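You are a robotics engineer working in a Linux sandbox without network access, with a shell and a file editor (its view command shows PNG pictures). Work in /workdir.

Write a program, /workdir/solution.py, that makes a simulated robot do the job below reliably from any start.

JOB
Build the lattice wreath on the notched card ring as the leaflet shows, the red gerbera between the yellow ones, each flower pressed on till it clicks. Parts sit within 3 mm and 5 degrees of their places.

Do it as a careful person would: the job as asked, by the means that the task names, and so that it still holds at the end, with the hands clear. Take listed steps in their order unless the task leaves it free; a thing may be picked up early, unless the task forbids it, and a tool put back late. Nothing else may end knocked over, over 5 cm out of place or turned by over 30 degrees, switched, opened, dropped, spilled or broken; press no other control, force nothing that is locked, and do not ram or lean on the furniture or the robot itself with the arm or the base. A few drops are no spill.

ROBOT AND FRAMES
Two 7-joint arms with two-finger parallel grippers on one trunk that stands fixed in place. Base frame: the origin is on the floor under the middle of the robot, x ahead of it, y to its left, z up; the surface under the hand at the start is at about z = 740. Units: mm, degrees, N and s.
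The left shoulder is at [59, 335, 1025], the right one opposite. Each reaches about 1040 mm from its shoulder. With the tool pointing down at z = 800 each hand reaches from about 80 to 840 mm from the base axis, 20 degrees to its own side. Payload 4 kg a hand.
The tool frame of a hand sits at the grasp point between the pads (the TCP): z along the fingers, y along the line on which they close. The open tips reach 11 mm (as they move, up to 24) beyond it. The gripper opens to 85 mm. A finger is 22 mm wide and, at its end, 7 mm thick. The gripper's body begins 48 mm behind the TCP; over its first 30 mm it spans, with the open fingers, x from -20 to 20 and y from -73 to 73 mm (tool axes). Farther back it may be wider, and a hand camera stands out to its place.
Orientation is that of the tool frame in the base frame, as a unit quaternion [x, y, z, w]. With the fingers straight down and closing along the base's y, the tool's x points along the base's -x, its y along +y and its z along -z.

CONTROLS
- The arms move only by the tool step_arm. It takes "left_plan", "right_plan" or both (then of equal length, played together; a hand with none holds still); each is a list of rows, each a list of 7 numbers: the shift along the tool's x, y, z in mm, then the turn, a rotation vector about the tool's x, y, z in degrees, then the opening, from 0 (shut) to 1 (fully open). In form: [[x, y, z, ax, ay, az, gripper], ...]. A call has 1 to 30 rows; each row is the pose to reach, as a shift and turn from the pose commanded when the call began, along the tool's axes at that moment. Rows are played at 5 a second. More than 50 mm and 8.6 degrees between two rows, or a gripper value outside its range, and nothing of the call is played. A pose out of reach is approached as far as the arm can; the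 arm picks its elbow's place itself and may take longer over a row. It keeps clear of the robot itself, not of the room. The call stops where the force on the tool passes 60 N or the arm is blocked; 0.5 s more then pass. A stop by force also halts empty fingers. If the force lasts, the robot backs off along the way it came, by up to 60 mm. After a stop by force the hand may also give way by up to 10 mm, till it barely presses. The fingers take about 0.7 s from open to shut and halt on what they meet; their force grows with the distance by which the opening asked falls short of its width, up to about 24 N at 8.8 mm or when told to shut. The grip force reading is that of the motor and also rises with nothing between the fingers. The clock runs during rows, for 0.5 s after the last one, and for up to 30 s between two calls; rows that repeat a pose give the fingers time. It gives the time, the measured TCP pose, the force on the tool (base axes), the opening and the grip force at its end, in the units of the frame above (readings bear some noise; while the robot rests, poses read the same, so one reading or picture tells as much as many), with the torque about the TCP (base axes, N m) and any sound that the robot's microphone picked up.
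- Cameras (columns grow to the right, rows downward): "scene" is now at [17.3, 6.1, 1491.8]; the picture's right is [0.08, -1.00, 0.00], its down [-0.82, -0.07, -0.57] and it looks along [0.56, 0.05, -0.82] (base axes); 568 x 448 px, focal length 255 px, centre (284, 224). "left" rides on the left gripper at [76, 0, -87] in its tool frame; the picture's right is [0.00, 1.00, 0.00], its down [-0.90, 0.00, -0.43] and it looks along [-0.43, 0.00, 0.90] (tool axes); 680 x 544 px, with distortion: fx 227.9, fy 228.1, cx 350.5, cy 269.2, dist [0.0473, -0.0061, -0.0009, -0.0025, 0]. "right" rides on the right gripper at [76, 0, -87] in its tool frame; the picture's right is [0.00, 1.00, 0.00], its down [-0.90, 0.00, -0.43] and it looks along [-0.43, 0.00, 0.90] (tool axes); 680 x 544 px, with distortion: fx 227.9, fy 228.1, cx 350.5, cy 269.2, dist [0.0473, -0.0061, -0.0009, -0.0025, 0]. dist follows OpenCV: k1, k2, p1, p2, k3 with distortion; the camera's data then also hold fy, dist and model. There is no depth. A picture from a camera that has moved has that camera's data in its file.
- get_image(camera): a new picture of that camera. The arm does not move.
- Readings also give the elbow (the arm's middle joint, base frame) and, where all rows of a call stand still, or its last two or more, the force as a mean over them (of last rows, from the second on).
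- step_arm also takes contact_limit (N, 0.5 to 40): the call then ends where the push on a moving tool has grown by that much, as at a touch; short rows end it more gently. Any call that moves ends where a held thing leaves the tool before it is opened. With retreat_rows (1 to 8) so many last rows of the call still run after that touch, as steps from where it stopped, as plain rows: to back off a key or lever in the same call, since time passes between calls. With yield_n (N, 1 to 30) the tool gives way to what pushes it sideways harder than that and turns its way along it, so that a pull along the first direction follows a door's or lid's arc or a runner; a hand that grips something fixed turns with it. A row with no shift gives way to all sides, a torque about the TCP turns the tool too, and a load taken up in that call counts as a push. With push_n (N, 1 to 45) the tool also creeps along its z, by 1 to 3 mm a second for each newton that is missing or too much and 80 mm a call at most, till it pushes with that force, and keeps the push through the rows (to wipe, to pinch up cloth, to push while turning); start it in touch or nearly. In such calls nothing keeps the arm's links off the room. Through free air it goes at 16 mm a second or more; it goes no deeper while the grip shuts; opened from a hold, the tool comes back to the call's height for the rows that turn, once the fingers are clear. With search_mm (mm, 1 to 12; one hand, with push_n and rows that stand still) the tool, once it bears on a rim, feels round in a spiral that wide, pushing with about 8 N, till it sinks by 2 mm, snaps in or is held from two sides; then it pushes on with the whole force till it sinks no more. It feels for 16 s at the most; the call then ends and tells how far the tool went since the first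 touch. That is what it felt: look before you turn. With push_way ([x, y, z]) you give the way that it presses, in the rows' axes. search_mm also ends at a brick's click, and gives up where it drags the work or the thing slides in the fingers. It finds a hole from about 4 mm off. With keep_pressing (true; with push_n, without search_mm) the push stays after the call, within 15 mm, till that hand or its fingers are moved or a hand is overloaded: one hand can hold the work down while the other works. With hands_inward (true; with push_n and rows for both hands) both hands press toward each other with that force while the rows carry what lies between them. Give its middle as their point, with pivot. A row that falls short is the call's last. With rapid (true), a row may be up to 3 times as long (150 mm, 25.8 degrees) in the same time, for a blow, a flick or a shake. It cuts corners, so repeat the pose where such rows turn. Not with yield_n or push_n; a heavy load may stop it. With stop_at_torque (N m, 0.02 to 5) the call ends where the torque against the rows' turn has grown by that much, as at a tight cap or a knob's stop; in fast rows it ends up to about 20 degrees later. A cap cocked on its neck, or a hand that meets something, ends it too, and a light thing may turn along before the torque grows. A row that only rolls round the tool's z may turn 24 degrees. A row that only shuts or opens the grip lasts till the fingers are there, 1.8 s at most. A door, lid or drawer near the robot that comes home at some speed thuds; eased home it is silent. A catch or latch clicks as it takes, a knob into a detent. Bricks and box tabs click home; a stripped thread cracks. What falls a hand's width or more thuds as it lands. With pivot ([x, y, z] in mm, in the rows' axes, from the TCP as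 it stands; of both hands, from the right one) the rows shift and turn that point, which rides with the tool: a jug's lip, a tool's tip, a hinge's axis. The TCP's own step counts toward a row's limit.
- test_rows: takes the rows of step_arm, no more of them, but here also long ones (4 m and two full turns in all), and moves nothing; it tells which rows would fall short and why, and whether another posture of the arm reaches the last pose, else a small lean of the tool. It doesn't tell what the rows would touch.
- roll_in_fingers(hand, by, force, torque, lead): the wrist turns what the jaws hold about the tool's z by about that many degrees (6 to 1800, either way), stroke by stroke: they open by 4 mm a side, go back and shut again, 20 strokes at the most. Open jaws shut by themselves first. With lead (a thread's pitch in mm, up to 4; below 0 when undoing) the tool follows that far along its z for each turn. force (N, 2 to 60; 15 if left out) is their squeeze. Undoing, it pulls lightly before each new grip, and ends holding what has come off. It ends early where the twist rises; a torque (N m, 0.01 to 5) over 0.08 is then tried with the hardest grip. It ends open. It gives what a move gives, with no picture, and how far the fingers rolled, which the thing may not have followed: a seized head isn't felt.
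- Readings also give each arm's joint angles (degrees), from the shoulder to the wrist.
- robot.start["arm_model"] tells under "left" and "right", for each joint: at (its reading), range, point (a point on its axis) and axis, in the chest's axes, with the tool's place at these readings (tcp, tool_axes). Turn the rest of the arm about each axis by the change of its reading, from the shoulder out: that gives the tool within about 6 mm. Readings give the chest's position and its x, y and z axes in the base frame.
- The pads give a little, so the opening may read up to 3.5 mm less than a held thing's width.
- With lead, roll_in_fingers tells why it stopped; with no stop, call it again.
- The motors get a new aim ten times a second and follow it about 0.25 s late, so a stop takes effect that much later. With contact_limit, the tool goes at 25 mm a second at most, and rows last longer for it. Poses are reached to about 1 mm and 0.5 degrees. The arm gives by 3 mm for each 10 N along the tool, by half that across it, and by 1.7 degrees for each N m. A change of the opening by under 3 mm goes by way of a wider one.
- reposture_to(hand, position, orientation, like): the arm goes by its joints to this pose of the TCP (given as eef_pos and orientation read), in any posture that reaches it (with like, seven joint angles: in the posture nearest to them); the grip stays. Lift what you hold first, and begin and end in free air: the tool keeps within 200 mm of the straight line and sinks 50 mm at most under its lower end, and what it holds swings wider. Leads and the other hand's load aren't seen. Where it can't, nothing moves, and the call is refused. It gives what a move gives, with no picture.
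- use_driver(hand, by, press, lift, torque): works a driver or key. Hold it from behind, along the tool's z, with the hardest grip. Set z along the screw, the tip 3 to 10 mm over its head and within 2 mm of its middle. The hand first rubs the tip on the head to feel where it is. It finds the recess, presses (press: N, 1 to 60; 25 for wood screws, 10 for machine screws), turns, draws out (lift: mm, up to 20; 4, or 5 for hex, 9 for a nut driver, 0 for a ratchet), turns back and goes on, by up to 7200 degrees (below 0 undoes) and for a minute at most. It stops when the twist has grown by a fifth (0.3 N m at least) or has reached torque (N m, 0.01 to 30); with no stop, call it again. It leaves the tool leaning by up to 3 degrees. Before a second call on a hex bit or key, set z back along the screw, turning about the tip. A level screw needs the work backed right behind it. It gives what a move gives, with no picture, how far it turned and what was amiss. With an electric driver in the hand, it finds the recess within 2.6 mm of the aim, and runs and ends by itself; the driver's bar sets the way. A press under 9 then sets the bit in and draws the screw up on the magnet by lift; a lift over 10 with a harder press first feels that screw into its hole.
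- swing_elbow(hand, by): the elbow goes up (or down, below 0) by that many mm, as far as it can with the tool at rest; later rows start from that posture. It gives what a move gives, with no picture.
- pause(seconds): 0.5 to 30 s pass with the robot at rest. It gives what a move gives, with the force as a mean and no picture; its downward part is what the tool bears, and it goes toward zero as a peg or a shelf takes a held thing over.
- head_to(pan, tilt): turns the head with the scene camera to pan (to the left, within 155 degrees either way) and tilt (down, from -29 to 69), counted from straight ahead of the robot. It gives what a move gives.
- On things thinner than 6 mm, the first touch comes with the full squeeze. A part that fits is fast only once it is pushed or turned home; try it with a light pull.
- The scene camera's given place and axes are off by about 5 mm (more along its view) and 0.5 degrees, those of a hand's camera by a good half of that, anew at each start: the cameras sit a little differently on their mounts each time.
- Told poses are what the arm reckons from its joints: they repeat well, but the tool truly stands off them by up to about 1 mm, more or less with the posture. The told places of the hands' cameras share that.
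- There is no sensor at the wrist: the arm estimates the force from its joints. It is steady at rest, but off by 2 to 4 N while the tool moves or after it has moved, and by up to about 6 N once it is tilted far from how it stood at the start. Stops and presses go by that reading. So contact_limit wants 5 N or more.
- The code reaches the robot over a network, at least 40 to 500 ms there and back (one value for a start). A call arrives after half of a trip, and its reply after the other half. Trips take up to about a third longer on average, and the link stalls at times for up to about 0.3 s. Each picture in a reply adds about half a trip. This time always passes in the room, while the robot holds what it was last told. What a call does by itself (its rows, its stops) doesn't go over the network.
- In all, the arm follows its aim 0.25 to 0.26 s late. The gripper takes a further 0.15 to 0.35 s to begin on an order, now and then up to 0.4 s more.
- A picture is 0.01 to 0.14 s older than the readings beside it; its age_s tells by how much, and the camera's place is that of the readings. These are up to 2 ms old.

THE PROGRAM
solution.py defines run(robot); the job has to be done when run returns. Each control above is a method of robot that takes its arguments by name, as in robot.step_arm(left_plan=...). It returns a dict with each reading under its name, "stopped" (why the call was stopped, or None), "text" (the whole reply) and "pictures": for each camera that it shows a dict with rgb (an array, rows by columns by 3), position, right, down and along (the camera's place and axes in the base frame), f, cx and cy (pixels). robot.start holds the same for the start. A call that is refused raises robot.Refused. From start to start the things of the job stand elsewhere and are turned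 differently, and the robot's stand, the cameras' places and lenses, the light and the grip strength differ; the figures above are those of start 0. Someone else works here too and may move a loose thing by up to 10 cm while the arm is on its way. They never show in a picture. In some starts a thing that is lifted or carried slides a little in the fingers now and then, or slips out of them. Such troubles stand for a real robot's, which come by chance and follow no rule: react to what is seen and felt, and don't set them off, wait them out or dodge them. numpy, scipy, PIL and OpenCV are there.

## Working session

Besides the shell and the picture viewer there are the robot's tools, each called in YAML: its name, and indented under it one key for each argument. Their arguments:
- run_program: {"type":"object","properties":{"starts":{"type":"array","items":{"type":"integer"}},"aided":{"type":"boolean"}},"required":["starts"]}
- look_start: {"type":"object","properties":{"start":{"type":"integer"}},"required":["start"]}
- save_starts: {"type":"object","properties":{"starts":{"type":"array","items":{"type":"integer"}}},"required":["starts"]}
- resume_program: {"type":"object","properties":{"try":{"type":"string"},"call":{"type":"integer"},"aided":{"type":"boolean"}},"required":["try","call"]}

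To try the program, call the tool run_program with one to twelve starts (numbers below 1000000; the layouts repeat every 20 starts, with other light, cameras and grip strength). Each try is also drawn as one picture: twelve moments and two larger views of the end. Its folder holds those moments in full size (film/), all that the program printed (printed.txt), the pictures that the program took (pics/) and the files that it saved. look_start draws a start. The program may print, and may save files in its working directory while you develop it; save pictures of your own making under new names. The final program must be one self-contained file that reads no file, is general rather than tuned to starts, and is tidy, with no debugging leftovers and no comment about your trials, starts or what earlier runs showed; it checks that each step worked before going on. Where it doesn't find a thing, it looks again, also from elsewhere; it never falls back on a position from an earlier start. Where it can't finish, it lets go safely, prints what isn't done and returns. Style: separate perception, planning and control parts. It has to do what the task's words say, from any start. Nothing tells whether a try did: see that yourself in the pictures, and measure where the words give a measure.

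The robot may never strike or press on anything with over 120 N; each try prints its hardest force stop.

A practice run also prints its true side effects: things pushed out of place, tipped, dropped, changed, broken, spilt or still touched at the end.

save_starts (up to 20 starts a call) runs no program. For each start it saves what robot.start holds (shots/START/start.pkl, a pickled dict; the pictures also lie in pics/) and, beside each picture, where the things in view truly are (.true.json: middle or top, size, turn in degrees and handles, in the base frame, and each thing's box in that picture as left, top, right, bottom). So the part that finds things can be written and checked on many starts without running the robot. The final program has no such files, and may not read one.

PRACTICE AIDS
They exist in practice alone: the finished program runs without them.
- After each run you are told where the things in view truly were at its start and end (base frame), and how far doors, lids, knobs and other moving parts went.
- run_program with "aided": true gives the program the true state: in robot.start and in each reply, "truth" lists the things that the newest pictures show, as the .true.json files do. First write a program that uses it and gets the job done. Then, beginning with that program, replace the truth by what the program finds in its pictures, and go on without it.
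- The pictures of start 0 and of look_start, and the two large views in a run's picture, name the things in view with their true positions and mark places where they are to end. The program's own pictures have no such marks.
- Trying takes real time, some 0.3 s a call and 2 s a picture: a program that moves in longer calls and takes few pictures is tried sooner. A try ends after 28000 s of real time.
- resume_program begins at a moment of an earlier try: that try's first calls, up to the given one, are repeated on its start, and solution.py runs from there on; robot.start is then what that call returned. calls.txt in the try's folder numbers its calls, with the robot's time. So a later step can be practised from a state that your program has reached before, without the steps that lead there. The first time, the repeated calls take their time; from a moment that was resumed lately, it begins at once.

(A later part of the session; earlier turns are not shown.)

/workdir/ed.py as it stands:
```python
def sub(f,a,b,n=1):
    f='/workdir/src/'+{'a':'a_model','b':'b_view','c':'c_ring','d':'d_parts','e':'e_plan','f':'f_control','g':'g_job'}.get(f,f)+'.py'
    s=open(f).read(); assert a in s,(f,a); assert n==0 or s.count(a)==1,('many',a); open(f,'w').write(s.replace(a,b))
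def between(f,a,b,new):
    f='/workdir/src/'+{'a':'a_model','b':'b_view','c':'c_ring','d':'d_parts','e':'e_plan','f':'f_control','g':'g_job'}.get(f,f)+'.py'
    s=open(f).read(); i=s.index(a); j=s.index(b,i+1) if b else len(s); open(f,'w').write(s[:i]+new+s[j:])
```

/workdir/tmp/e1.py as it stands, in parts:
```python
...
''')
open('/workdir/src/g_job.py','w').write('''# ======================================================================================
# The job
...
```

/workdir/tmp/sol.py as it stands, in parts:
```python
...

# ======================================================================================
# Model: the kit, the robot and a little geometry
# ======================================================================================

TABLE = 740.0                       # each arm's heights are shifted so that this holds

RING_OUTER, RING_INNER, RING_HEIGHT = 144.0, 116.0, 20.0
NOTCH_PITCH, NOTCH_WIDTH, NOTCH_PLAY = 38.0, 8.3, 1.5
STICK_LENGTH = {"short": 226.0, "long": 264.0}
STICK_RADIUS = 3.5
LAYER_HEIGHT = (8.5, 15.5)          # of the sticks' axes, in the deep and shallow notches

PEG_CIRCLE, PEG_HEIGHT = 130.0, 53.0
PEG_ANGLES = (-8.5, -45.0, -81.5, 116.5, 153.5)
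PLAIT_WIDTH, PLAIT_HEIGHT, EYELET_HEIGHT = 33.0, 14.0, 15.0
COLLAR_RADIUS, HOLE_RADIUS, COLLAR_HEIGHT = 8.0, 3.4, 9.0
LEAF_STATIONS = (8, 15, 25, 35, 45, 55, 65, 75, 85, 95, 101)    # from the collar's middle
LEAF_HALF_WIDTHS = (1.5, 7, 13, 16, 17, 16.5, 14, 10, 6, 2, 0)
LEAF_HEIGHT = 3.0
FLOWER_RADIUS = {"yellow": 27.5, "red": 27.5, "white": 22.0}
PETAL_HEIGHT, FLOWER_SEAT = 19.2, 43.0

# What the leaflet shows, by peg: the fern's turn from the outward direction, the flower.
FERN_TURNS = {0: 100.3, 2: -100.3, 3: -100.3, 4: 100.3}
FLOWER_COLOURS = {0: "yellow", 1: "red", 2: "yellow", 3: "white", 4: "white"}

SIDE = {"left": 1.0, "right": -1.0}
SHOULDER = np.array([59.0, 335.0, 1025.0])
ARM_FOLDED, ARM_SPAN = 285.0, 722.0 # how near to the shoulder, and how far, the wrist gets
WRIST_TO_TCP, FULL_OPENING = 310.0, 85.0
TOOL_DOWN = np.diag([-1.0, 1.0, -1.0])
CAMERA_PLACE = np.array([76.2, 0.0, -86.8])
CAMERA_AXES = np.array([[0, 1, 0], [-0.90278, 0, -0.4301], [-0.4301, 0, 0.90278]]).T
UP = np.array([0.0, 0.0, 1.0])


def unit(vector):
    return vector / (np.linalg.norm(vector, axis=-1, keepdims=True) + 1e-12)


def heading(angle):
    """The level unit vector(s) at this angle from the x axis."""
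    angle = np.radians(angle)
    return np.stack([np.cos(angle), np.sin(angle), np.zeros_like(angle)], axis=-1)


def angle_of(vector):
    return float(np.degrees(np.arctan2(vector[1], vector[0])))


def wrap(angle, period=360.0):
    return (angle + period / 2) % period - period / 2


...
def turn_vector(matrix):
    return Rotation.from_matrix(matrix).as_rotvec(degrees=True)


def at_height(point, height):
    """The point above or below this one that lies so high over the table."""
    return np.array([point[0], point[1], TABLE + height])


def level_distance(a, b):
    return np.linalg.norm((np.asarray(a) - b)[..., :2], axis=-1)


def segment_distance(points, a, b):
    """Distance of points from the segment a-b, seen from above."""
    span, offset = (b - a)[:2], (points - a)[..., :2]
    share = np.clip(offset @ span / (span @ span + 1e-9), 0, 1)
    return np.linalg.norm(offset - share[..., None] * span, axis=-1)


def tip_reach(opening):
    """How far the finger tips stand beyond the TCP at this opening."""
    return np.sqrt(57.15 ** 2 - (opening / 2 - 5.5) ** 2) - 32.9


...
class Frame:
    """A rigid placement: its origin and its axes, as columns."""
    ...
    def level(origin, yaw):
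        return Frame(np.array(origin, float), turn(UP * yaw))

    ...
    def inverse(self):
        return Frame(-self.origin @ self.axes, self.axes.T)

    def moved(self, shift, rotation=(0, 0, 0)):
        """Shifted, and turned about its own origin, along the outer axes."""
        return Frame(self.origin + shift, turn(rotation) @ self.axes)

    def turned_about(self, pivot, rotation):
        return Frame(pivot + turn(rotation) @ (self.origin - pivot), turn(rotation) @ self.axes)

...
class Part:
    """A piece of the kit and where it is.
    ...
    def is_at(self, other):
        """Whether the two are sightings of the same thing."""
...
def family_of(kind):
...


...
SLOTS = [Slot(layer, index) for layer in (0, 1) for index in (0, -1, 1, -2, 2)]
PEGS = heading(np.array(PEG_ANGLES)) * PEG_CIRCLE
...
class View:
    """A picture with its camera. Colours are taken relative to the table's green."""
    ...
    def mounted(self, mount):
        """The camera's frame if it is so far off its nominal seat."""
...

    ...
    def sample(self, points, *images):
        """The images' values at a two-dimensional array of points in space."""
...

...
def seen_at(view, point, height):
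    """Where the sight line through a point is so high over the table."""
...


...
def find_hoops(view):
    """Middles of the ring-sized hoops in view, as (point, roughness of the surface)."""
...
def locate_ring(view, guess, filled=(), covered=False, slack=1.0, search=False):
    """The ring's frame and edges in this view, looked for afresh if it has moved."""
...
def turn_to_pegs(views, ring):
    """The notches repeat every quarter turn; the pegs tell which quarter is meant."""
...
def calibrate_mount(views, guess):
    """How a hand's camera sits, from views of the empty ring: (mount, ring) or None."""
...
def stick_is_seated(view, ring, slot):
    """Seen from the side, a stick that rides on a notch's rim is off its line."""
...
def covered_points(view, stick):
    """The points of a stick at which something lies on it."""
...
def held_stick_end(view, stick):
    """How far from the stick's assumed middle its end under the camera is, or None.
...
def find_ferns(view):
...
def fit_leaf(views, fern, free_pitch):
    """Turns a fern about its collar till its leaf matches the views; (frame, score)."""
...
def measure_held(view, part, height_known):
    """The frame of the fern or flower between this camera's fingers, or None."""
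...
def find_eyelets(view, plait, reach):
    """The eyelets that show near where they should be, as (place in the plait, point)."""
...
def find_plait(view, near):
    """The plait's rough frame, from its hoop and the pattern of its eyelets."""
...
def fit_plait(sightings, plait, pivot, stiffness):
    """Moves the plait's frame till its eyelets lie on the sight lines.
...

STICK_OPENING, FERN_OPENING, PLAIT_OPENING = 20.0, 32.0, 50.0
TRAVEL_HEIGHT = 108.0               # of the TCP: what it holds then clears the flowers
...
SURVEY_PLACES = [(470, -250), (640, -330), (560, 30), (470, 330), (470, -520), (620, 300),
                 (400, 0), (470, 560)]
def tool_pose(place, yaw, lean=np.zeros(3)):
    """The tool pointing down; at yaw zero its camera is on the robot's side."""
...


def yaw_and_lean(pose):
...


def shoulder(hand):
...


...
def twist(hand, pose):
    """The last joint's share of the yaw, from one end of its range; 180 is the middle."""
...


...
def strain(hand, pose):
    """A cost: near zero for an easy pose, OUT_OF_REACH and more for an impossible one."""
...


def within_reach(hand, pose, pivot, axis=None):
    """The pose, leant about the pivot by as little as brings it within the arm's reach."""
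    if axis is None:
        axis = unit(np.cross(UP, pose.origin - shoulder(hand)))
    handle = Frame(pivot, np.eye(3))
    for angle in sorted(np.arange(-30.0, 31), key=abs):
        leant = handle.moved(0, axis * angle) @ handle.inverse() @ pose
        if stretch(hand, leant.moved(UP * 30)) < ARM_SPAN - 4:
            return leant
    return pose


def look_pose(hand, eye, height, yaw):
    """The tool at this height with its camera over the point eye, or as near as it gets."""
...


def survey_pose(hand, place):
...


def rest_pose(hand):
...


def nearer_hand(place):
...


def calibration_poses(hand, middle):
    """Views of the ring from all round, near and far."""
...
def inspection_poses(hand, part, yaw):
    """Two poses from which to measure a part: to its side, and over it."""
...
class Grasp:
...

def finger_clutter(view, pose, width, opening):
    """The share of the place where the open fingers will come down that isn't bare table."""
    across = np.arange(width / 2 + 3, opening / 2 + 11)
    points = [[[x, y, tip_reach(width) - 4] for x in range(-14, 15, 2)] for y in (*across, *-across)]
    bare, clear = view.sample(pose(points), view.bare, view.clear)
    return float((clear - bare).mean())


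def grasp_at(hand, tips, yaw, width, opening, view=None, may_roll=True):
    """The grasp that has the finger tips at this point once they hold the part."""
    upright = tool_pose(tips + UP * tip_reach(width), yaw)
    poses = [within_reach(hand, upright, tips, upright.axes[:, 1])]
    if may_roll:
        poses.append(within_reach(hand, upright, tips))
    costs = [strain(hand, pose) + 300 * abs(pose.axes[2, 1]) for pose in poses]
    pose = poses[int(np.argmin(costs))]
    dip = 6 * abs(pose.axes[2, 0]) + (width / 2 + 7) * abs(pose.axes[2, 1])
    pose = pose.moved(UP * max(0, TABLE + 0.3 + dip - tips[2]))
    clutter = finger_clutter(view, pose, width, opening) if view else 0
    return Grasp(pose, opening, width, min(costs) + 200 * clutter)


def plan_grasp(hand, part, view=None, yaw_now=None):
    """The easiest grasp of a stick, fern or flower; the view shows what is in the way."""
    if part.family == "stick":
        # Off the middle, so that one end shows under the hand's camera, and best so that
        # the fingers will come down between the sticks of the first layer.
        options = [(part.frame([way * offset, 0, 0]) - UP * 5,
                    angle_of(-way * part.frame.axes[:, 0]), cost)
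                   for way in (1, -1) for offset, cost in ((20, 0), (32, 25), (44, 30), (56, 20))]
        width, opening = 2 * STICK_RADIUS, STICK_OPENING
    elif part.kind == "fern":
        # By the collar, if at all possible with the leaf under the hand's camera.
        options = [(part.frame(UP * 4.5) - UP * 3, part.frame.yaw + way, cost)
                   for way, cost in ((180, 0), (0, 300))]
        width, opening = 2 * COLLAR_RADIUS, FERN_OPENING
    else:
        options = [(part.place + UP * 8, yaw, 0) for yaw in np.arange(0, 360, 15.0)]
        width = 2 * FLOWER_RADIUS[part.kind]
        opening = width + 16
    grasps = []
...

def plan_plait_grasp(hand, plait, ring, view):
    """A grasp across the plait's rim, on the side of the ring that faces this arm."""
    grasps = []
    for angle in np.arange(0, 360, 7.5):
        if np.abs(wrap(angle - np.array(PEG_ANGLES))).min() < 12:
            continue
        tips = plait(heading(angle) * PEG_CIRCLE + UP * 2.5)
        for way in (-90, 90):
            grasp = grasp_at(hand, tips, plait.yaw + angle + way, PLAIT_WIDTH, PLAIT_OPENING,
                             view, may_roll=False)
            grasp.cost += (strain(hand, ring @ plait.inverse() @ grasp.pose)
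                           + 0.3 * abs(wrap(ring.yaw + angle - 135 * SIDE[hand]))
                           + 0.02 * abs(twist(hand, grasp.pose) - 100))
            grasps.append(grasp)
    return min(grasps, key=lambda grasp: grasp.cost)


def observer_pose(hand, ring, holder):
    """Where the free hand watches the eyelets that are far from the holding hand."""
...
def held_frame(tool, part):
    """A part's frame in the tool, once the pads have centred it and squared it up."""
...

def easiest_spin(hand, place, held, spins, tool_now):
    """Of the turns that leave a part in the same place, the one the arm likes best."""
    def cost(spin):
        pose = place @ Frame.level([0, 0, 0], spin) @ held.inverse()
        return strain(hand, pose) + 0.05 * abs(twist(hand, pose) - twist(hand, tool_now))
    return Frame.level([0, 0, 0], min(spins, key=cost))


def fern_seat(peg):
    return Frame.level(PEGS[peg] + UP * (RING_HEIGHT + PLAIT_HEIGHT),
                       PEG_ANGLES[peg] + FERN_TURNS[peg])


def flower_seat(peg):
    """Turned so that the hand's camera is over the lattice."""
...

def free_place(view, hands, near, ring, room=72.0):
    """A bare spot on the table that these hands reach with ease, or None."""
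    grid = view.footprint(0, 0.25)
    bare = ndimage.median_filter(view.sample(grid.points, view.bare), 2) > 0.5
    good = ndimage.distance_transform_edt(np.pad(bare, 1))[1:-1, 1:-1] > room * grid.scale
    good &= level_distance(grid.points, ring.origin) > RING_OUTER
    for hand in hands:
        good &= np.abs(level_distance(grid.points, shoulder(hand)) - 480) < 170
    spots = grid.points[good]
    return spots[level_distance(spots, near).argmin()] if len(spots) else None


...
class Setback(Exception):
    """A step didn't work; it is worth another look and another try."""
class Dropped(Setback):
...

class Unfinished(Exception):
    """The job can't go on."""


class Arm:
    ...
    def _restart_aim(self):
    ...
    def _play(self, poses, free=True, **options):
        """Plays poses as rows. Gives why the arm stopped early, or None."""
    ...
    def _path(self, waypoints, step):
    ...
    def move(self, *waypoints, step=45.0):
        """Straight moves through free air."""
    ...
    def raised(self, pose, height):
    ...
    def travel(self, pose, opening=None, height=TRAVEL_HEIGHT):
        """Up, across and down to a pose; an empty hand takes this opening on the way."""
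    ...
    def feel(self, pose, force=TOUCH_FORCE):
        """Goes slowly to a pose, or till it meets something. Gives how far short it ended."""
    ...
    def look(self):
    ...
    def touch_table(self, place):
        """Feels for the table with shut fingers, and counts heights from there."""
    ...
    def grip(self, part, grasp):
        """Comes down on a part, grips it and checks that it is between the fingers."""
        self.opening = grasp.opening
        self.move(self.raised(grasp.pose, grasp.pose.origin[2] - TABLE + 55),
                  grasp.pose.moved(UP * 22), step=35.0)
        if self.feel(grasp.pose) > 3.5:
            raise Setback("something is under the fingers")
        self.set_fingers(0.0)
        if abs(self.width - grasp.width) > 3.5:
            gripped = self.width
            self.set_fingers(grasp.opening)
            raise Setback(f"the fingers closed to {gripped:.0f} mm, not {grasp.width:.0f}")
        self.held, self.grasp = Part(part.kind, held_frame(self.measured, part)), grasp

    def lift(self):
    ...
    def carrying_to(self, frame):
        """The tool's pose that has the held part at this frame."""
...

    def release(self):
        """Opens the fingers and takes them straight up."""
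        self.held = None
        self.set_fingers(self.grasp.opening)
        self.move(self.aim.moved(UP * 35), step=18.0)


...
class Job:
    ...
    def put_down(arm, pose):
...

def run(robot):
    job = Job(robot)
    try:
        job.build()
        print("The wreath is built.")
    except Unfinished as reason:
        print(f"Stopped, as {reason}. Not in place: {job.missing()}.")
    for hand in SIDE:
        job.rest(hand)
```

```bash
cd /workdir && python3 - <<'E'
import sys; sys.path.insert(0,'/workdir')
from ed import *
sub('e','20.0, 32.0, 50.0','20.0, 28.0, 50.0')
sub('e','''    handle = Frame(pivot, np.eye(3))
    for angle in sorted(np.arange(-30.0, 31), key=abs):
        leant = handle.moved(0, axis * angle) @ handle.inverse() @ pose
''','''    for angle in sorted(np.arange(-30.0, 31), key=abs):
        leant = pose.turned_about(pivot, axis * angle)
''')
between('e','def finger_clutter(','def plan_plait_grasp(','''def finger_clutter(view, pose, width, opening):
    """How much of the room for the open fingers and their knuckles isn't over bare table."""
    def share(across, depth):
        points = [[[x, y, depth] for x in range(-14, 15, 2)] for y in (*across, *-across)]
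        bare, clear = view.sample(pose(points), view.bare, view.clear)
        return float((clear - bare).mean())

    return (share(np.arange(width / 2 + 3, opening / 2 + 11), tip_reach(width) - 4)
            + 0.3 * share(opening / 2 + np.arange(15.0, 40, 3), tip_reach(width) - 45))


def grasp_at(hand, tips, yaw, width, opening, view=None, lean=0.0, may_roll=True):
    """The grasp that has the finger tips at this point once they hold the part.

    The tool leans toward the robot by the given angle, and further if its reach needs it.
    """
    first = tool_pose(tips + UP * tip_reach(width), yaw).turned_about(tips, [0, -lean, 0])
    poses = [within_reach(hand, first, tips, first.axes[:, 1])]
    if may_roll:
        poses.append(within_reach(hand, first, tips))
    costs = [strain(hand, pose) + 300 * abs(pose.axes[2, 1]) for pose in poses]
    pose = poses[int(np.argmin(costs))]
    dip = 6 * abs(pose.axes[2, 0]) + (width / 2 + 7) * abs(pose.axes[2, 1])
    pose = pose.moved(UP * max(0, TABLE + 0.3 + dip - tips[2]))
    clutter = finger_clutter(view, pose, width, opening) if view else 0
    return Grasp(pose, opening, width, min(costs) + 200 * clutter)


def plan_grasp(hand, part, seats=(), view=None, yaw_now=None, lean=0.0):
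    """The easiest grasp for taking a stick, fern or flower to one of these seats.

    The view shows what is in the way of the fingers.
    """
    if part.family == "stick":
        # Off the middle, so that one end shows under the hand's camera, and best so that
        # the fingers will come down between the sticks of the first layer.
        options = [(part.frame([way * offset, 0, 0]) - UP * 5,
                    angle_of(-way * part.frame.axes[:, 0]), cost)
                   for way in (1, -1) for offset, cost in ((20, 0), (32, 25), (44, 30), (56, 20))]
        width, opening = 2 * STICK_RADIUS, STICK_OPENING
    elif part.kind == "fern":
        # By the collar, and best with the leaf under the hand's camera.
        options = [(part.frame(UP * 4.5) - UP * 3, part.frame.yaw + way, cost)
                   for way, cost in ((180, 0), (0, 60))]
        width, opening = 2 * COLLAR_RADIUS, FERN_OPENING
    else:
        options = [(part.place + UP * 8, yaw, 0) for yaw in np.arange(0, 360, 15.0)]
        width = 2 * FLOWER_RADIUS[part.kind]
        opening = width + 16
    grasps = []
    for tips, yaw, cost in options:
        grasp = grasp_at(hand, tips, yaw, width, opening, view, lean)
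        to_tool = held_frame(grasp.pose, part).inverse()
        grasp.cost += (cost + 0.02 * abs(twist(hand, grasp.pose) - 100)
                       + 0.5 * min((strain(hand, seat @ to_tool) for seat in seats), default=0))
        if yaw_now is not None:
            grasp.cost += 0.05 * abs(wrap(yaw - yaw_now))
        grasps.append(grasp)
    return min(grasps, key=lambda grasp: grasp.cost)


''')
between('e','def easiest_spin(','def fern_seat(','''def spun(frame, angles):
    return [frame @ Frame.level([0, 0, 0], angle) for angle in angles]


def easiest_seat(hand, seats, held, tool_now):
    """The index of the seat at which the arm has it easiest with the held part."""
    poses = [seat @ held.inverse() for seat in seats]
    return int(np.argmin([strain(hand, pose) + 0.05 * abs(twist(hand, pose) - twist(hand, tool_now))
                          for pose in poses]))


''')
sub('f','''class Unfinished(Exception):''','''class Blocked(Setback):
    """The fingers met something on their way down."""


class RingLost(Setback):
    """The ring isn't where it was."""


class Unfinished(Exception):''')
sub('f','raise Setback("something is under the fingers")','raise Blocked("something is in the way of the fingers")')
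open('src/g_job.py','w').write('''# ======================================================================================
# The job
# ======================================================================================

TRIES = 12
FINDERS = {"stick": find_sticks, "fern": find_ferns, "flower": find_flowers}
MEASURERS = {"stick": measure_stick, "fern": measure_fern, "flower": measure_flower}


class Job:
    def __init__(self, robot):
        self.robot = robot
        self.arms = {hand: Arm(robot, hand) for hand in SIDE}
        self.ring = None
        self.filled = []            # the slots that have their stick
        self.plait_on = False
        self.ferns, self.flowers = [], []       # the pegs that have theirs
        self.loose = []             # parts that were seen lying about
        self.tried = []             # those that the present step has gone for
        self.astray = None          # about where a part was lost sight of
        self.lean = 0.0             # of the next grasp, if an upright one had no room

    # ----- the steps, in the leaflet's order -------------------------------------------

    def build(self):
        for hand in SIDE:
            self.attempt(f"the set-up of the {hand} hand", self.set_up, hand)
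        for slot in SLOTS:
            self.attempt(f"a {slot.kind} stick", self.lay_stick, slot)
        self.attempt("the plait", self.lay_plait)
        for _ in FERN_TURNS:
            self.attempt("a fern", self.add_fern)
        for peg, colour in FLOWER_COLOURS.items():
            self.attempt(f"a {colour} flower", self.add_flower, peg)

    def attempt(self, what, step, *arguments):
        self.tried, self.astray, self.lean = [], None, 0.0
        ring_lost = False
        for _ in range(TRIES):
            try:
                if ring_lost:
                    self.find_ring_again()
                    ring_lost = False
                return step(*arguments)
            except (Setback, self.robot.Refused) as trouble:
                print(f"Trouble with {what}: {trouble}")
                ring_lost = ring_lost or isinstance(trouble, RingLost)
                if isinstance(trouble, Dropped):
                    self.astray = trouble.place
                if isinstance(trouble, Blocked):
                    self.lean = (self.lean + 8) % 24
                self.empty_hands()
        raise Unfinished(f"{what} failed {TRIES} times")

    def missing(self):
        counts = {"sticks": len(SLOTS) - len(self.filled), "plait": 1 - self.plait_on,
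                  "ferns": len(FERN_TURNS) - len(self.ferns),
                  "flowers": len(FLOWER_COLOURS) - len(self.flowers)}
        return ", ".join(f"{name}: {count}" for name, count in counts.items() if count)

    # ----- hands -----------------------------------------------------------------------

    def rest(self, hand):
        arm, pose = self.arms[hand], rest_pose(hand)
        if np.linalg.norm(arm.aim.origin - pose.origin) > 20:
            arm.travel(pose)

    def use(self, hand):
        """This hand's arm, with the other one out of the way."""
        for other in SIDE:
            if other != hand:
                self.rest(other)
        return self.arms[hand]

    def empty_hands(self):
        """Puts what a hand still holds back where it was taken from."""
        for arm in self.arms.values():
            if arm.held:
                try:
                    arm.put_down(arm.grasp.pose)
                except (Setback, self.robot.Refused) as trouble:
                    print(f"Trouble putting it back: {trouble}")
                    self.astray = arm.aim.origin

    def withdraw(self):
        self.empty_hands()
        for hand in SIDE:
            try:
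                self.rest(hand)
            except (Setback, self.robot.Refused) as trouble:
                print(f"Trouble taking the {hand} hand away: {trouble}")

    # ----- finding things --------------------------------------------------------------

    def overviews(self, near):
        """Views from high over the table, beginning at the given place."""
        places = [p for p in SURVEY_PLACES if level_distance(p, near[:2]) > 60]
        places.sort(key=lambda place: level_distance(place, near[:2]))
        for place in [near] + places:
            arm = self.use(nearer_hand(place))
            arm.travel(survey_pose(arm.hand, place), FULL_OPENING)
            view = arm.look()
            if self.ring:
                for finder in FINDERS.values():
                    self.remember(part for part in finder(view) if not self.is_built_in(part, view))
            yield view

    def find_hoop(self, rough):
        """The middle of the plait, which is rough, or of the smooth card ring."""
        def views():
            for hand in SIDE:
                self.rest(hand)
            self.robot.head_to(pan=10, tilt=55)
            yield View(self.robot.get_image(camera="scene")["pictures"]["scene"])
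            yield from self.overviews(np.array(SURVEY_PLACES[2]))

        for view in views():
            for middle, roughness in find_hoops(view):
                if (roughness > 0.028) == rough:
                    return middle
        raise Setback("it is nowhere to be seen")

    def remember(self, parts):
        for part in parts:
            twins = [other for other in self.loose if part.is_at(other)]
            if part.kind != "stick" or all(other.kind == "stick" for other in twins):
                self.loose = [other for other in self.loose if other not in twins] + [part]

    def is_built_in(self, part, view):
        """Whether a part that seems to lie on the table is one of the wreath's."""
        if part.family == "stick":
            built = [self.ring @ slot.frame for slot in self.filled]
        elif part.family == "fern":
            built = [self.ring @ fern_seat(peg) for peg in self.ferns]
        else:
            built = [self.ring @ flower_seat(peg) for peg in self.flowers]
        height = part.place[2] - TABLE
        return any(part.is_at(Part(part.kind, Frame(seen_at(view, frame.origin, height), frame.axes),
                                   200)) for frame in built)

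    def candidates(self, kind):
        """The loose parts of a kind; looks for them if none is known or one went astray."""
        def known(*kinds):
            return [part for part in self.loose
                    if part.kind in kinds and sum(map(part.is_at, self.tried)) < 4]

        if self.astray is None and known(kind):
            return known(kind)
        usual = {"stick": 0, "fern": 2, "flower": 3}[family_of(kind)]
        near = np.array(SURVEY_PLACES[usual] if self.astray is None else self.astray[:2])
        before, astray, self.astray = list(self.loose), self.astray is not None, None
        for _ in self.overviews(near):
            parts = known(kind, family_of(kind))
            strays = [part for part in parts if astray and not any(map(part.is_at, before))
                      and level_distance(part.middle[:2], near) < 110]
            if parts:
                return strays or parts
        self.tried = []
        raise Setback("none is to be seen")

    def choose(self, kind, seats):
        """The arm and the part for which the job is easiest."""
        def cost(choice):
            hand, part = choice
            return (plan_grasp(hand, part, seats).cost + 40 * (part.kind != kind)
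                    + 0.1 * level_distance(part.place, shoulder(hand))
                    + 0.3 * level_distance(part.place, self.ring.origin)
                    + 25 * sum(map(part.is_at, self.tried)))

        hand, part = min(((hand, part) for part in self.candidates(kind) for hand in SIDE), key=cost)
        return self.use(hand), part

    def inspect(self, arm, guess, seats=()):
        """Measures a part from close by. Gives it and the two views."""
        self.loose = [part for part in self.loose if not part.is_at(guess)]
        self.tried.append(guess)
        self.astray = guess.place
        grasp = plan_grasp(arm.hand, guess, seats)
        side, over = inspection_poses(arm.hand, guess, yaw_and_lean(grasp.pose)[0])
        arm.travel(side, FULL_OPENING if guess.family == "stick" else 60.0)
        aside = arm.look()
        arm.move(over)
        above = arm.look()
        part = MEASURERS[guess.family](above, aside, guess)
        if not part:
            raise Setback("it isn't where it was seen")
        return part, above, aside

    def watch_ring(self, arm):
        """Takes a picture, and the ring's place from it."""
        view = arm.look()
        if not self.update_ring(view):
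            raise RingLost("the ring isn't where it was")
        return view

    def update_ring(self, view):
        fit = locate_ring(view, self.ring, self.filled, covered=len(self.filled) == len(SLOTS))
        if fit:
            self.ring = Frame.level(at_height(fit[0](UP * 15), 0), fit[0].yaw)
        return bool(fit)

    def find_ring_again(self):
        if not any(map(self.update_ring, self.overviews(self.ring.origin))):
            raise RingLost("the ring is nowhere to be seen")
        self.loose = []

    def on_ring(self, seats):
        return [self.ring @ seat for seat in seats]

    # ----- step 1: the ring ------------------------------------------------------------

    def set_up(self, hand):
        """Finds the ring, feels the table in it, and learns how the hand's camera sits."""
        guess, self.ring = self.ring or Frame.level(self.find_hoop(rough=False), 0), None
        arm = self.use(hand)
        arm.travel(calibration_poses(hand, guess.origin)[0], FULL_OPENING)
        fit = locate_ring(arm.look(), guess, slack=30, search=True)
        if not fit:
            raise Setback("the ring doesn't show from close by")
        arm.touch_table(fit[0].origin)
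        views = []
        for pose in calibration_poses(hand, fit[0].origin):
            arm.travel(pose, FULL_OPENING, height=85)
            views.append(arm.look())
        result = calibrate_mount(views, guess)
        if not result:
            raise Setback("the views of the ring don't agree")
        arm.mount, ring = result
        for view in views:
            view.camera = view.mounted(arm.mount)
        self.ring = turn_to_pegs(views, ring)

    # ----- steps 2 and 3: the lattice --------------------------------------------------

    def fetch_stick(self, kind, seats):
        """Picks up a stick of this kind, first taking off any fern that lies on it."""
        kinds_left = {slot.kind for slot in SLOTS if slot not in self.filled}
        for _ in range(TRIES):
            arm, guess = self.choose(kind, seats)
            stick, above, aside = self.inspect(arm, guess, seats)
            fell_on_ring = segment_distance(self.ring.origin, *stick.ends) < RING_OUTER
            if fell_on_ring or (stick.kind == "stick" and kinds_left == {kind}):
                stick.kind = kind
            covered = covered_points(above, stick)
            ferns = [fern for view in (above, aside) if len(covered) > 2
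                     for fern in find_ferns(view) if segment_distance(covered, *fern.ends).min() < 22]
            if stick.kind == kind and not ferns:
                arm.grip(stick, plan_grasp(arm.hand, stick, seats, above, arm.yaw, self.lean))
                arm.lift()
                return arm
            self.remember([stick])
            if ferns:
                self.set_aside(ferns[0])
            self.astray = None
        raise Setback("none lies free")

    def measure_held_stick(self, arm, seat):
        """Holds the stick back over its seat, so that its end shows against the table."""
        half = STICK_LENGTH[arm.held.kind] / 2
        waiting = arm.carrying_to((self.ring @ seat).moved(UP * 62))
        eye, end = waiting(CAMERA_PLACE), (waiting @ arm.held.frame)([half, 0, 0])
        behind = eye + (end - eye) * (eye[2] - TABLE - LAYER_HEIGHT[0]) / (eye[2] - end[2])
        along = (self.ring @ seat).axes[:, 0]
        arm.travel(waiting.moved(along * (1.5 * NOTCH_PITCH - (behind - self.ring.origin) @ along)),
                   height=90)
        view = self.watch_ring(arm)
        reach = held_stick_end(view, Part(arm.held.kind, view.tool @ arm.held.frame))
        if reach is None:
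            raise Setback("its end doesn't show")
        arm.held.frame = arm.held.frame @ Frame.level([reach - half, 0, 0], 0)

    def lay_stick(self, slot):
        seats = spun(slot.frame, (0, 180))
        arm = self.fetch_stick(slot.kind, self.on_ring(seats))
        seat = seats[easiest_seat(arm.hand, self.on_ring(seats), arm.held.frame, arm.aim)]
        for _ in range(3):
            self.measure_held_stick(arm, seat)
            seated = arm.carrying_to(self.ring @ seat)
            arm.move(seated.moved(UP * 58), seated.moved(UP * 22), step=30.0)
            if arm.feel(seated.moved(UP * 1.2)) < 4:
                break
        else:
            raise Setback("it doesn't go into its notches")
        self.astray = self.ring.origin
        arm.release()
        sides = [(self.ring @ seat)([15, way * 115, 0]) for way in (-1, 1)]
        eye = min(sides, key=lambda p: level_distance(p, self.ring.origin)
                  + 0.1 * level_distance(p, shoulder(arm.hand)))
        arm.travel(look_pose(arm.hand, eye, 110, arm.yaw), 0.0, height=90)
        if not stick_is_seated(self.watch_ring(arm), self.ring, slot):
            raise Setback("it doesn't lie in its notches")
        self.filled.append(slot)

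    # ----- step 4: the plait -----------------------------------------------------------

    def fetch_plait(self):
        middle = self.find_hoop(rough=True)
        arm = self.use(nearer_hand(middle))
        arm.travel(survey_pose(arm.hand, middle), FULL_OPENING)
        overview = arm.look()
        plait = find_plait(overview, middle)
        if not plait:
            raise Setback("its eyelets don't show")
        grasp = plan_plait_grasp(arm.hand, plait, self.ring, overview)
        yaw = yaw_and_lean(grasp.pose)[0]
        eye = (plait.origin + grasp.pose.origin) / 2 - heading(yaw) * 20
        arm.travel(look_pose(arm.hand, eye, 130, yaw))
        closer = arm.look()
        found = [find_eyelets(view, plait, 8) for view in (overview, closer)]
        sightings = [(local, view.camera.origin, point)
                     for view, eyelets in zip((overview, closer), found) for local, point in eyelets]
        plait, miss = fit_plait(sightings, plait, plait.origin, [0.01, 0.01, 0.3, 1, 1, 0.01])
        if len(found[1]) < 2 or miss > 2.5:
            raise Setback("it isn't where it was seen")
        arm.grip(Part("plait", plait), plan_plait_grasp(arm.hand, plait, self.ring, overview))
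        arm.lift()
        return arm

    def eyelet_sightings(self, arm, plait, reach):
        """The eyelets in a new picture, in the axes of the ring as that picture shows it."""
        view = self.watch_ring(arm)
        to_ring = self.ring.inverse()
        return [(local, to_ring(view.camera.origin), to_ring(point))
                for local, point in find_eyelets(view, plait, reach)], view

    def lay_plait(self):
        arm = self.fetch_plait()
        observer = next(other for other in self.arms.values() if other is not arm)
        seat = Frame.level(UP * RING_HEIGHT, 0)

        def tool_at(height):
            return arm.carrying_to(self.ring.moved(UP * height))

        observer.travel(observer_pose(observer.hand, self.ring, tool_at(0)), FULL_OPENING)
        self.watch_ring(observer)
        arm.travel(tool_at(PEG_HEIGHT + 16), height=100)
        for _ in range(6):
            far, _ = self.eyelet_sightings(observer, arm.aim @ arm.held.frame, 12)
            near, view = self.eyelet_sightings(arm, arm.aim @ arm.held.frame, 12)
            if len(far) < 2:
                raise Setback("its eyelets don't show over the ring")
            tool = self.ring.inverse() @ view.tool
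            plait, _ = fit_plait(far + near, tool @ arm.held.frame, tool([0, 0, 18]),
                                 [0.1, 0.1, 0.5, 0.3, 0.3, 0.05])
            arm.held.frame = tool.inverse() @ plait
            if level_distance(plait(PEGS), PEGS).max() < 1.0 and plait.tilt < 0.8:
                break
            arm.move(tool_at(PEG_HEIGHT + 12), tool_at(PEG_HEIGHT + 7), step=5.0)
        if arm.feel(tool_at(RING_HEIGHT + 1.5)) > 4:
            raise Setback("it doesn't go onto the pegs")
        arm.release()
        if len(self.eyelet_sightings(observer, self.ring @ seat, 2)[0]) < 2:
            raise Setback("it doesn't lie on the ring")
        self.plait_on = True

    # ----- steps 5 and 6: ferns and flowers --------------------------------------------

    def fetch_for_peg(self, kind, seats):
        """Picks up a fern or flower. Gives the arm and the index of the seat for it."""
        seats = self.on_ring(seats)
        arm, guess = self.choose(kind, seats)
        part, above, _ = self.inspect(arm, guess, seats)
        arm.grip(part, plan_grasp(arm.hand, part, seats, above, arm.yaw, self.lean))
        self.locate_held(arm, arm.look(), height_known=True)
        arm.lift()
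        return arm, easiest_seat(arm.hand, seats, arm.held.frame, arm.aim)

    @staticmethod
    def locate_held(arm, view, height_known):
        centred = Frame(arm.held.place * [1, 0, 1], arm.held.frame.axes)
        frame = measure_held(view, Part(arm.held.kind, view.tool @ centred), height_known)
        if not frame:
            raise Setback("it doesn't show between the fingers")
        arm.held.frame = view.tool.inverse() @ frame

    def push_onto_peg(self, arm, seat, depth, force):
        """Lowers the held fern or flower over its peg, to this depth under its seat."""
        def tool_at(lift, aside=0.0):
            pose = arm.carrying_to(self.ring @ seat.moved(UP * lift))
            return pose.moved(pose.axes[:, 0] * aside)

        to_top = PEG_HEIGHT - seat.origin[2]
        arm.travel(tool_at(to_top + 18))
        arm.heard, height_felt = "", False
        for aside in (0.0, 0.0, 2.5, -2.5):
            self.locate_held(arm, self.watch_ring(arm), height_felt)
            arm.move(tool_at(to_top + 13, aside), tool_at(to_top + 7, aside), step=7.0)
            short = arm.feel(tool_at(-depth, aside), force) - depth
            if arm.clicked or short < 4:
                return
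            if abs(short - to_top) < 7:     # it stands on the peg, which tells how low it hangs
                arm.held.frame = arm.held.frame @ Frame.level(UP * (to_top - short), 0)
                height_felt = True
            arm.move(arm.aim.moved(UP * (to_top + 15 - min(short, to_top))), step=8.0)
        raise Setback("it doesn't go onto its peg")

    def set_aside(self, guess):
        """Moves a fern to a bare spot on the table."""
        hand = min(SIDE, key=lambda hand: plan_grasp(hand, guess).cost)
        spots = (free_place(view, hand, guess.place, self.ring)
                 for view in self.overviews(guess.place))
        spot = next((spot for spot in spots if spot is not None), None)
        if spot is None:
            raise Setback("there is no room to put a fern down")
        places = [frame @ Frame.level([-45, 0, 1], 0)
                  for frame in spun(Frame.level(spot, 0), (-90, 90))]
        arm = self.use(hand)
        fern, above, _ = self.inspect(arm, guess, places)
        arm.grip(fern, plan_grasp(hand, fern, places, above, arm.yaw, self.lean))
        arm.lift()
        place = places[easiest_seat(hand, places, arm.held.frame, arm.aim)]
        arm.put_down(arm.carrying_to(place))
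        self.remember([Part("fern", place)])

    def add_fern(self):
        pegs = [peg for peg in FERN_TURNS if peg not in self.ferns]
        arm, choice = self.fetch_for_peg("fern", map(fern_seat, pegs))
        self.push_onto_peg(arm, fern_seat(pegs[choice]), -1.0, Arm.TOUCH_FORCE)
        self.astray = arm.aim.origin
        arm.release()
        self.straighten_fern(arm, pegs[choice])
        self.ferns.append(pegs[choice])

    def straighten_fern(self, arm, peg):
        """Checks that the leaf points its way, and turns the fern on its peg if it doesn't."""
        for _ in range(3):
            over = (self.ring @ fern_seat(peg))([45, 0, 0]) - heading(arm.yaw) * 15
            arm.travel(look_pose(arm.hand, over, 110, arm.yaw), FULL_OPENING)
            view = self.watch_ring(arm)
            seat = self.ring @ fern_seat(peg)
            frame, match = fit_leaf([view], seat, False)
            if match < 0.15:
                break
            if abs(wrap(frame.yaw - seat.yaw)) < 2.5:
                return
            fern = Part("fern", frame.moved(UP * 2))
            arm.grip(fern, plan_grasp(arm.hand, fern, yaw_now=arm.yaw))
            arm.feel(arm.carrying_to(seat.moved(UP * 3)))
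            arm.release()
        raise Setback("it doesn't lie as it should")

    def add_flower(self, peg):
        seats = spun(flower_seat(peg), range(-60, 61, 15))
        arm, choice = self.fetch_for_peg(FLOWER_COLOURS[peg], seats)
        self.push_onto_peg(arm, seats[choice], 6.0, 12.0)
        if not arm.clicked:
            arm.feel(arm.aim.moved(-UP * 8), 15.0)
        if not arm.clicked:
            raise Setback("it didn't click")
        self.flowers.append(peg)
        arm.release()


def run(robot):
    job = Job(robot)
    try:
        job.build()
        print("The wreath is built.")
    except Unfinished as reason:
        print(f"Stopped, as {reason}. Not in place are {job.missing()}.")
    finally:
        job.withdraw()
''')
sub('f','''    def release(self):''','''    def put_down(self, pose):
        self.travel(pose.moved(UP * 30))
        self.feel(pose.moved(UP * 0.5))
        self.release()

    def release(self):''')
sub('e','''def free_place(view, hands, near, ring, room=72.0):
    """A bare spot on the table that these hands reach with ease, or None."""''','''def free_place(view, hand, near, ring, room=72.0):
    """A bare spot on the table that this hand reaches with ease, or None."""''')
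sub('e','''    for hand in hands:
        good &= np.abs(''','''    good &= np.abs(''')
# dev: forced drops
sub('dev','def run(robot):','''_DROP = globals().get('_DROP', {}); _rng = np.random.default_rng()
_travel = Arm.travel
def _dtravel(arm, pose, *a, **k):
    if arm.held and level_distance(arm.aim.origin, pose.origin) > 60 and _rng.random() < _DROP.get(arm.held.family, 0):
        h = k.get('height', TRAVEL_HEIGHT)
        P = arm._path([arm.raised(p, h) for p in (arm.aim, pose)] + [pose], 35.0)[:20]; n = _rng.integers(1, len(P))
        P = P[:n + 2]; st = [arm.aim.inverse() @ p for p in P]
        arm.reply = _S.step_arm(**{arm.hand + '_plan': [[*map(float, s.origin), *map(float, turn_vector(s.axes)), 0.0 if i < n else min(1, (arm.grasp.width + 14) / 85)] for i, s in enumerate(st)]})
        print(f'  #{_S.n} FORCED DROP of {arm.held.kind} at {P[-1].origin}')
        arm._restart_aim(); arm._play([arm.aim], free=False); arm.held = None
        raise Dropped(arm.aim.origin)
    return _travel(arm, pose, *a, **k)
Arm.travel = _dtravel
def run(robot):''')
E
cat > build.sh <<'E'
#!/bin/bash
cd /workdir; cat src/[a-z]_*.py > tmp/sol.py; cp tmp/sol.py solution.py
if [ "$1" = dev ]; then echo "$2" >> solution.py; cat src/dev.py >> solution.py; fi
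python3 -c "import solution"
E
./build.sh dev "_DROP={'stick':.2,'plait':.45,'fern':.35,'flower':.45}"
```

```text
(no output)
```

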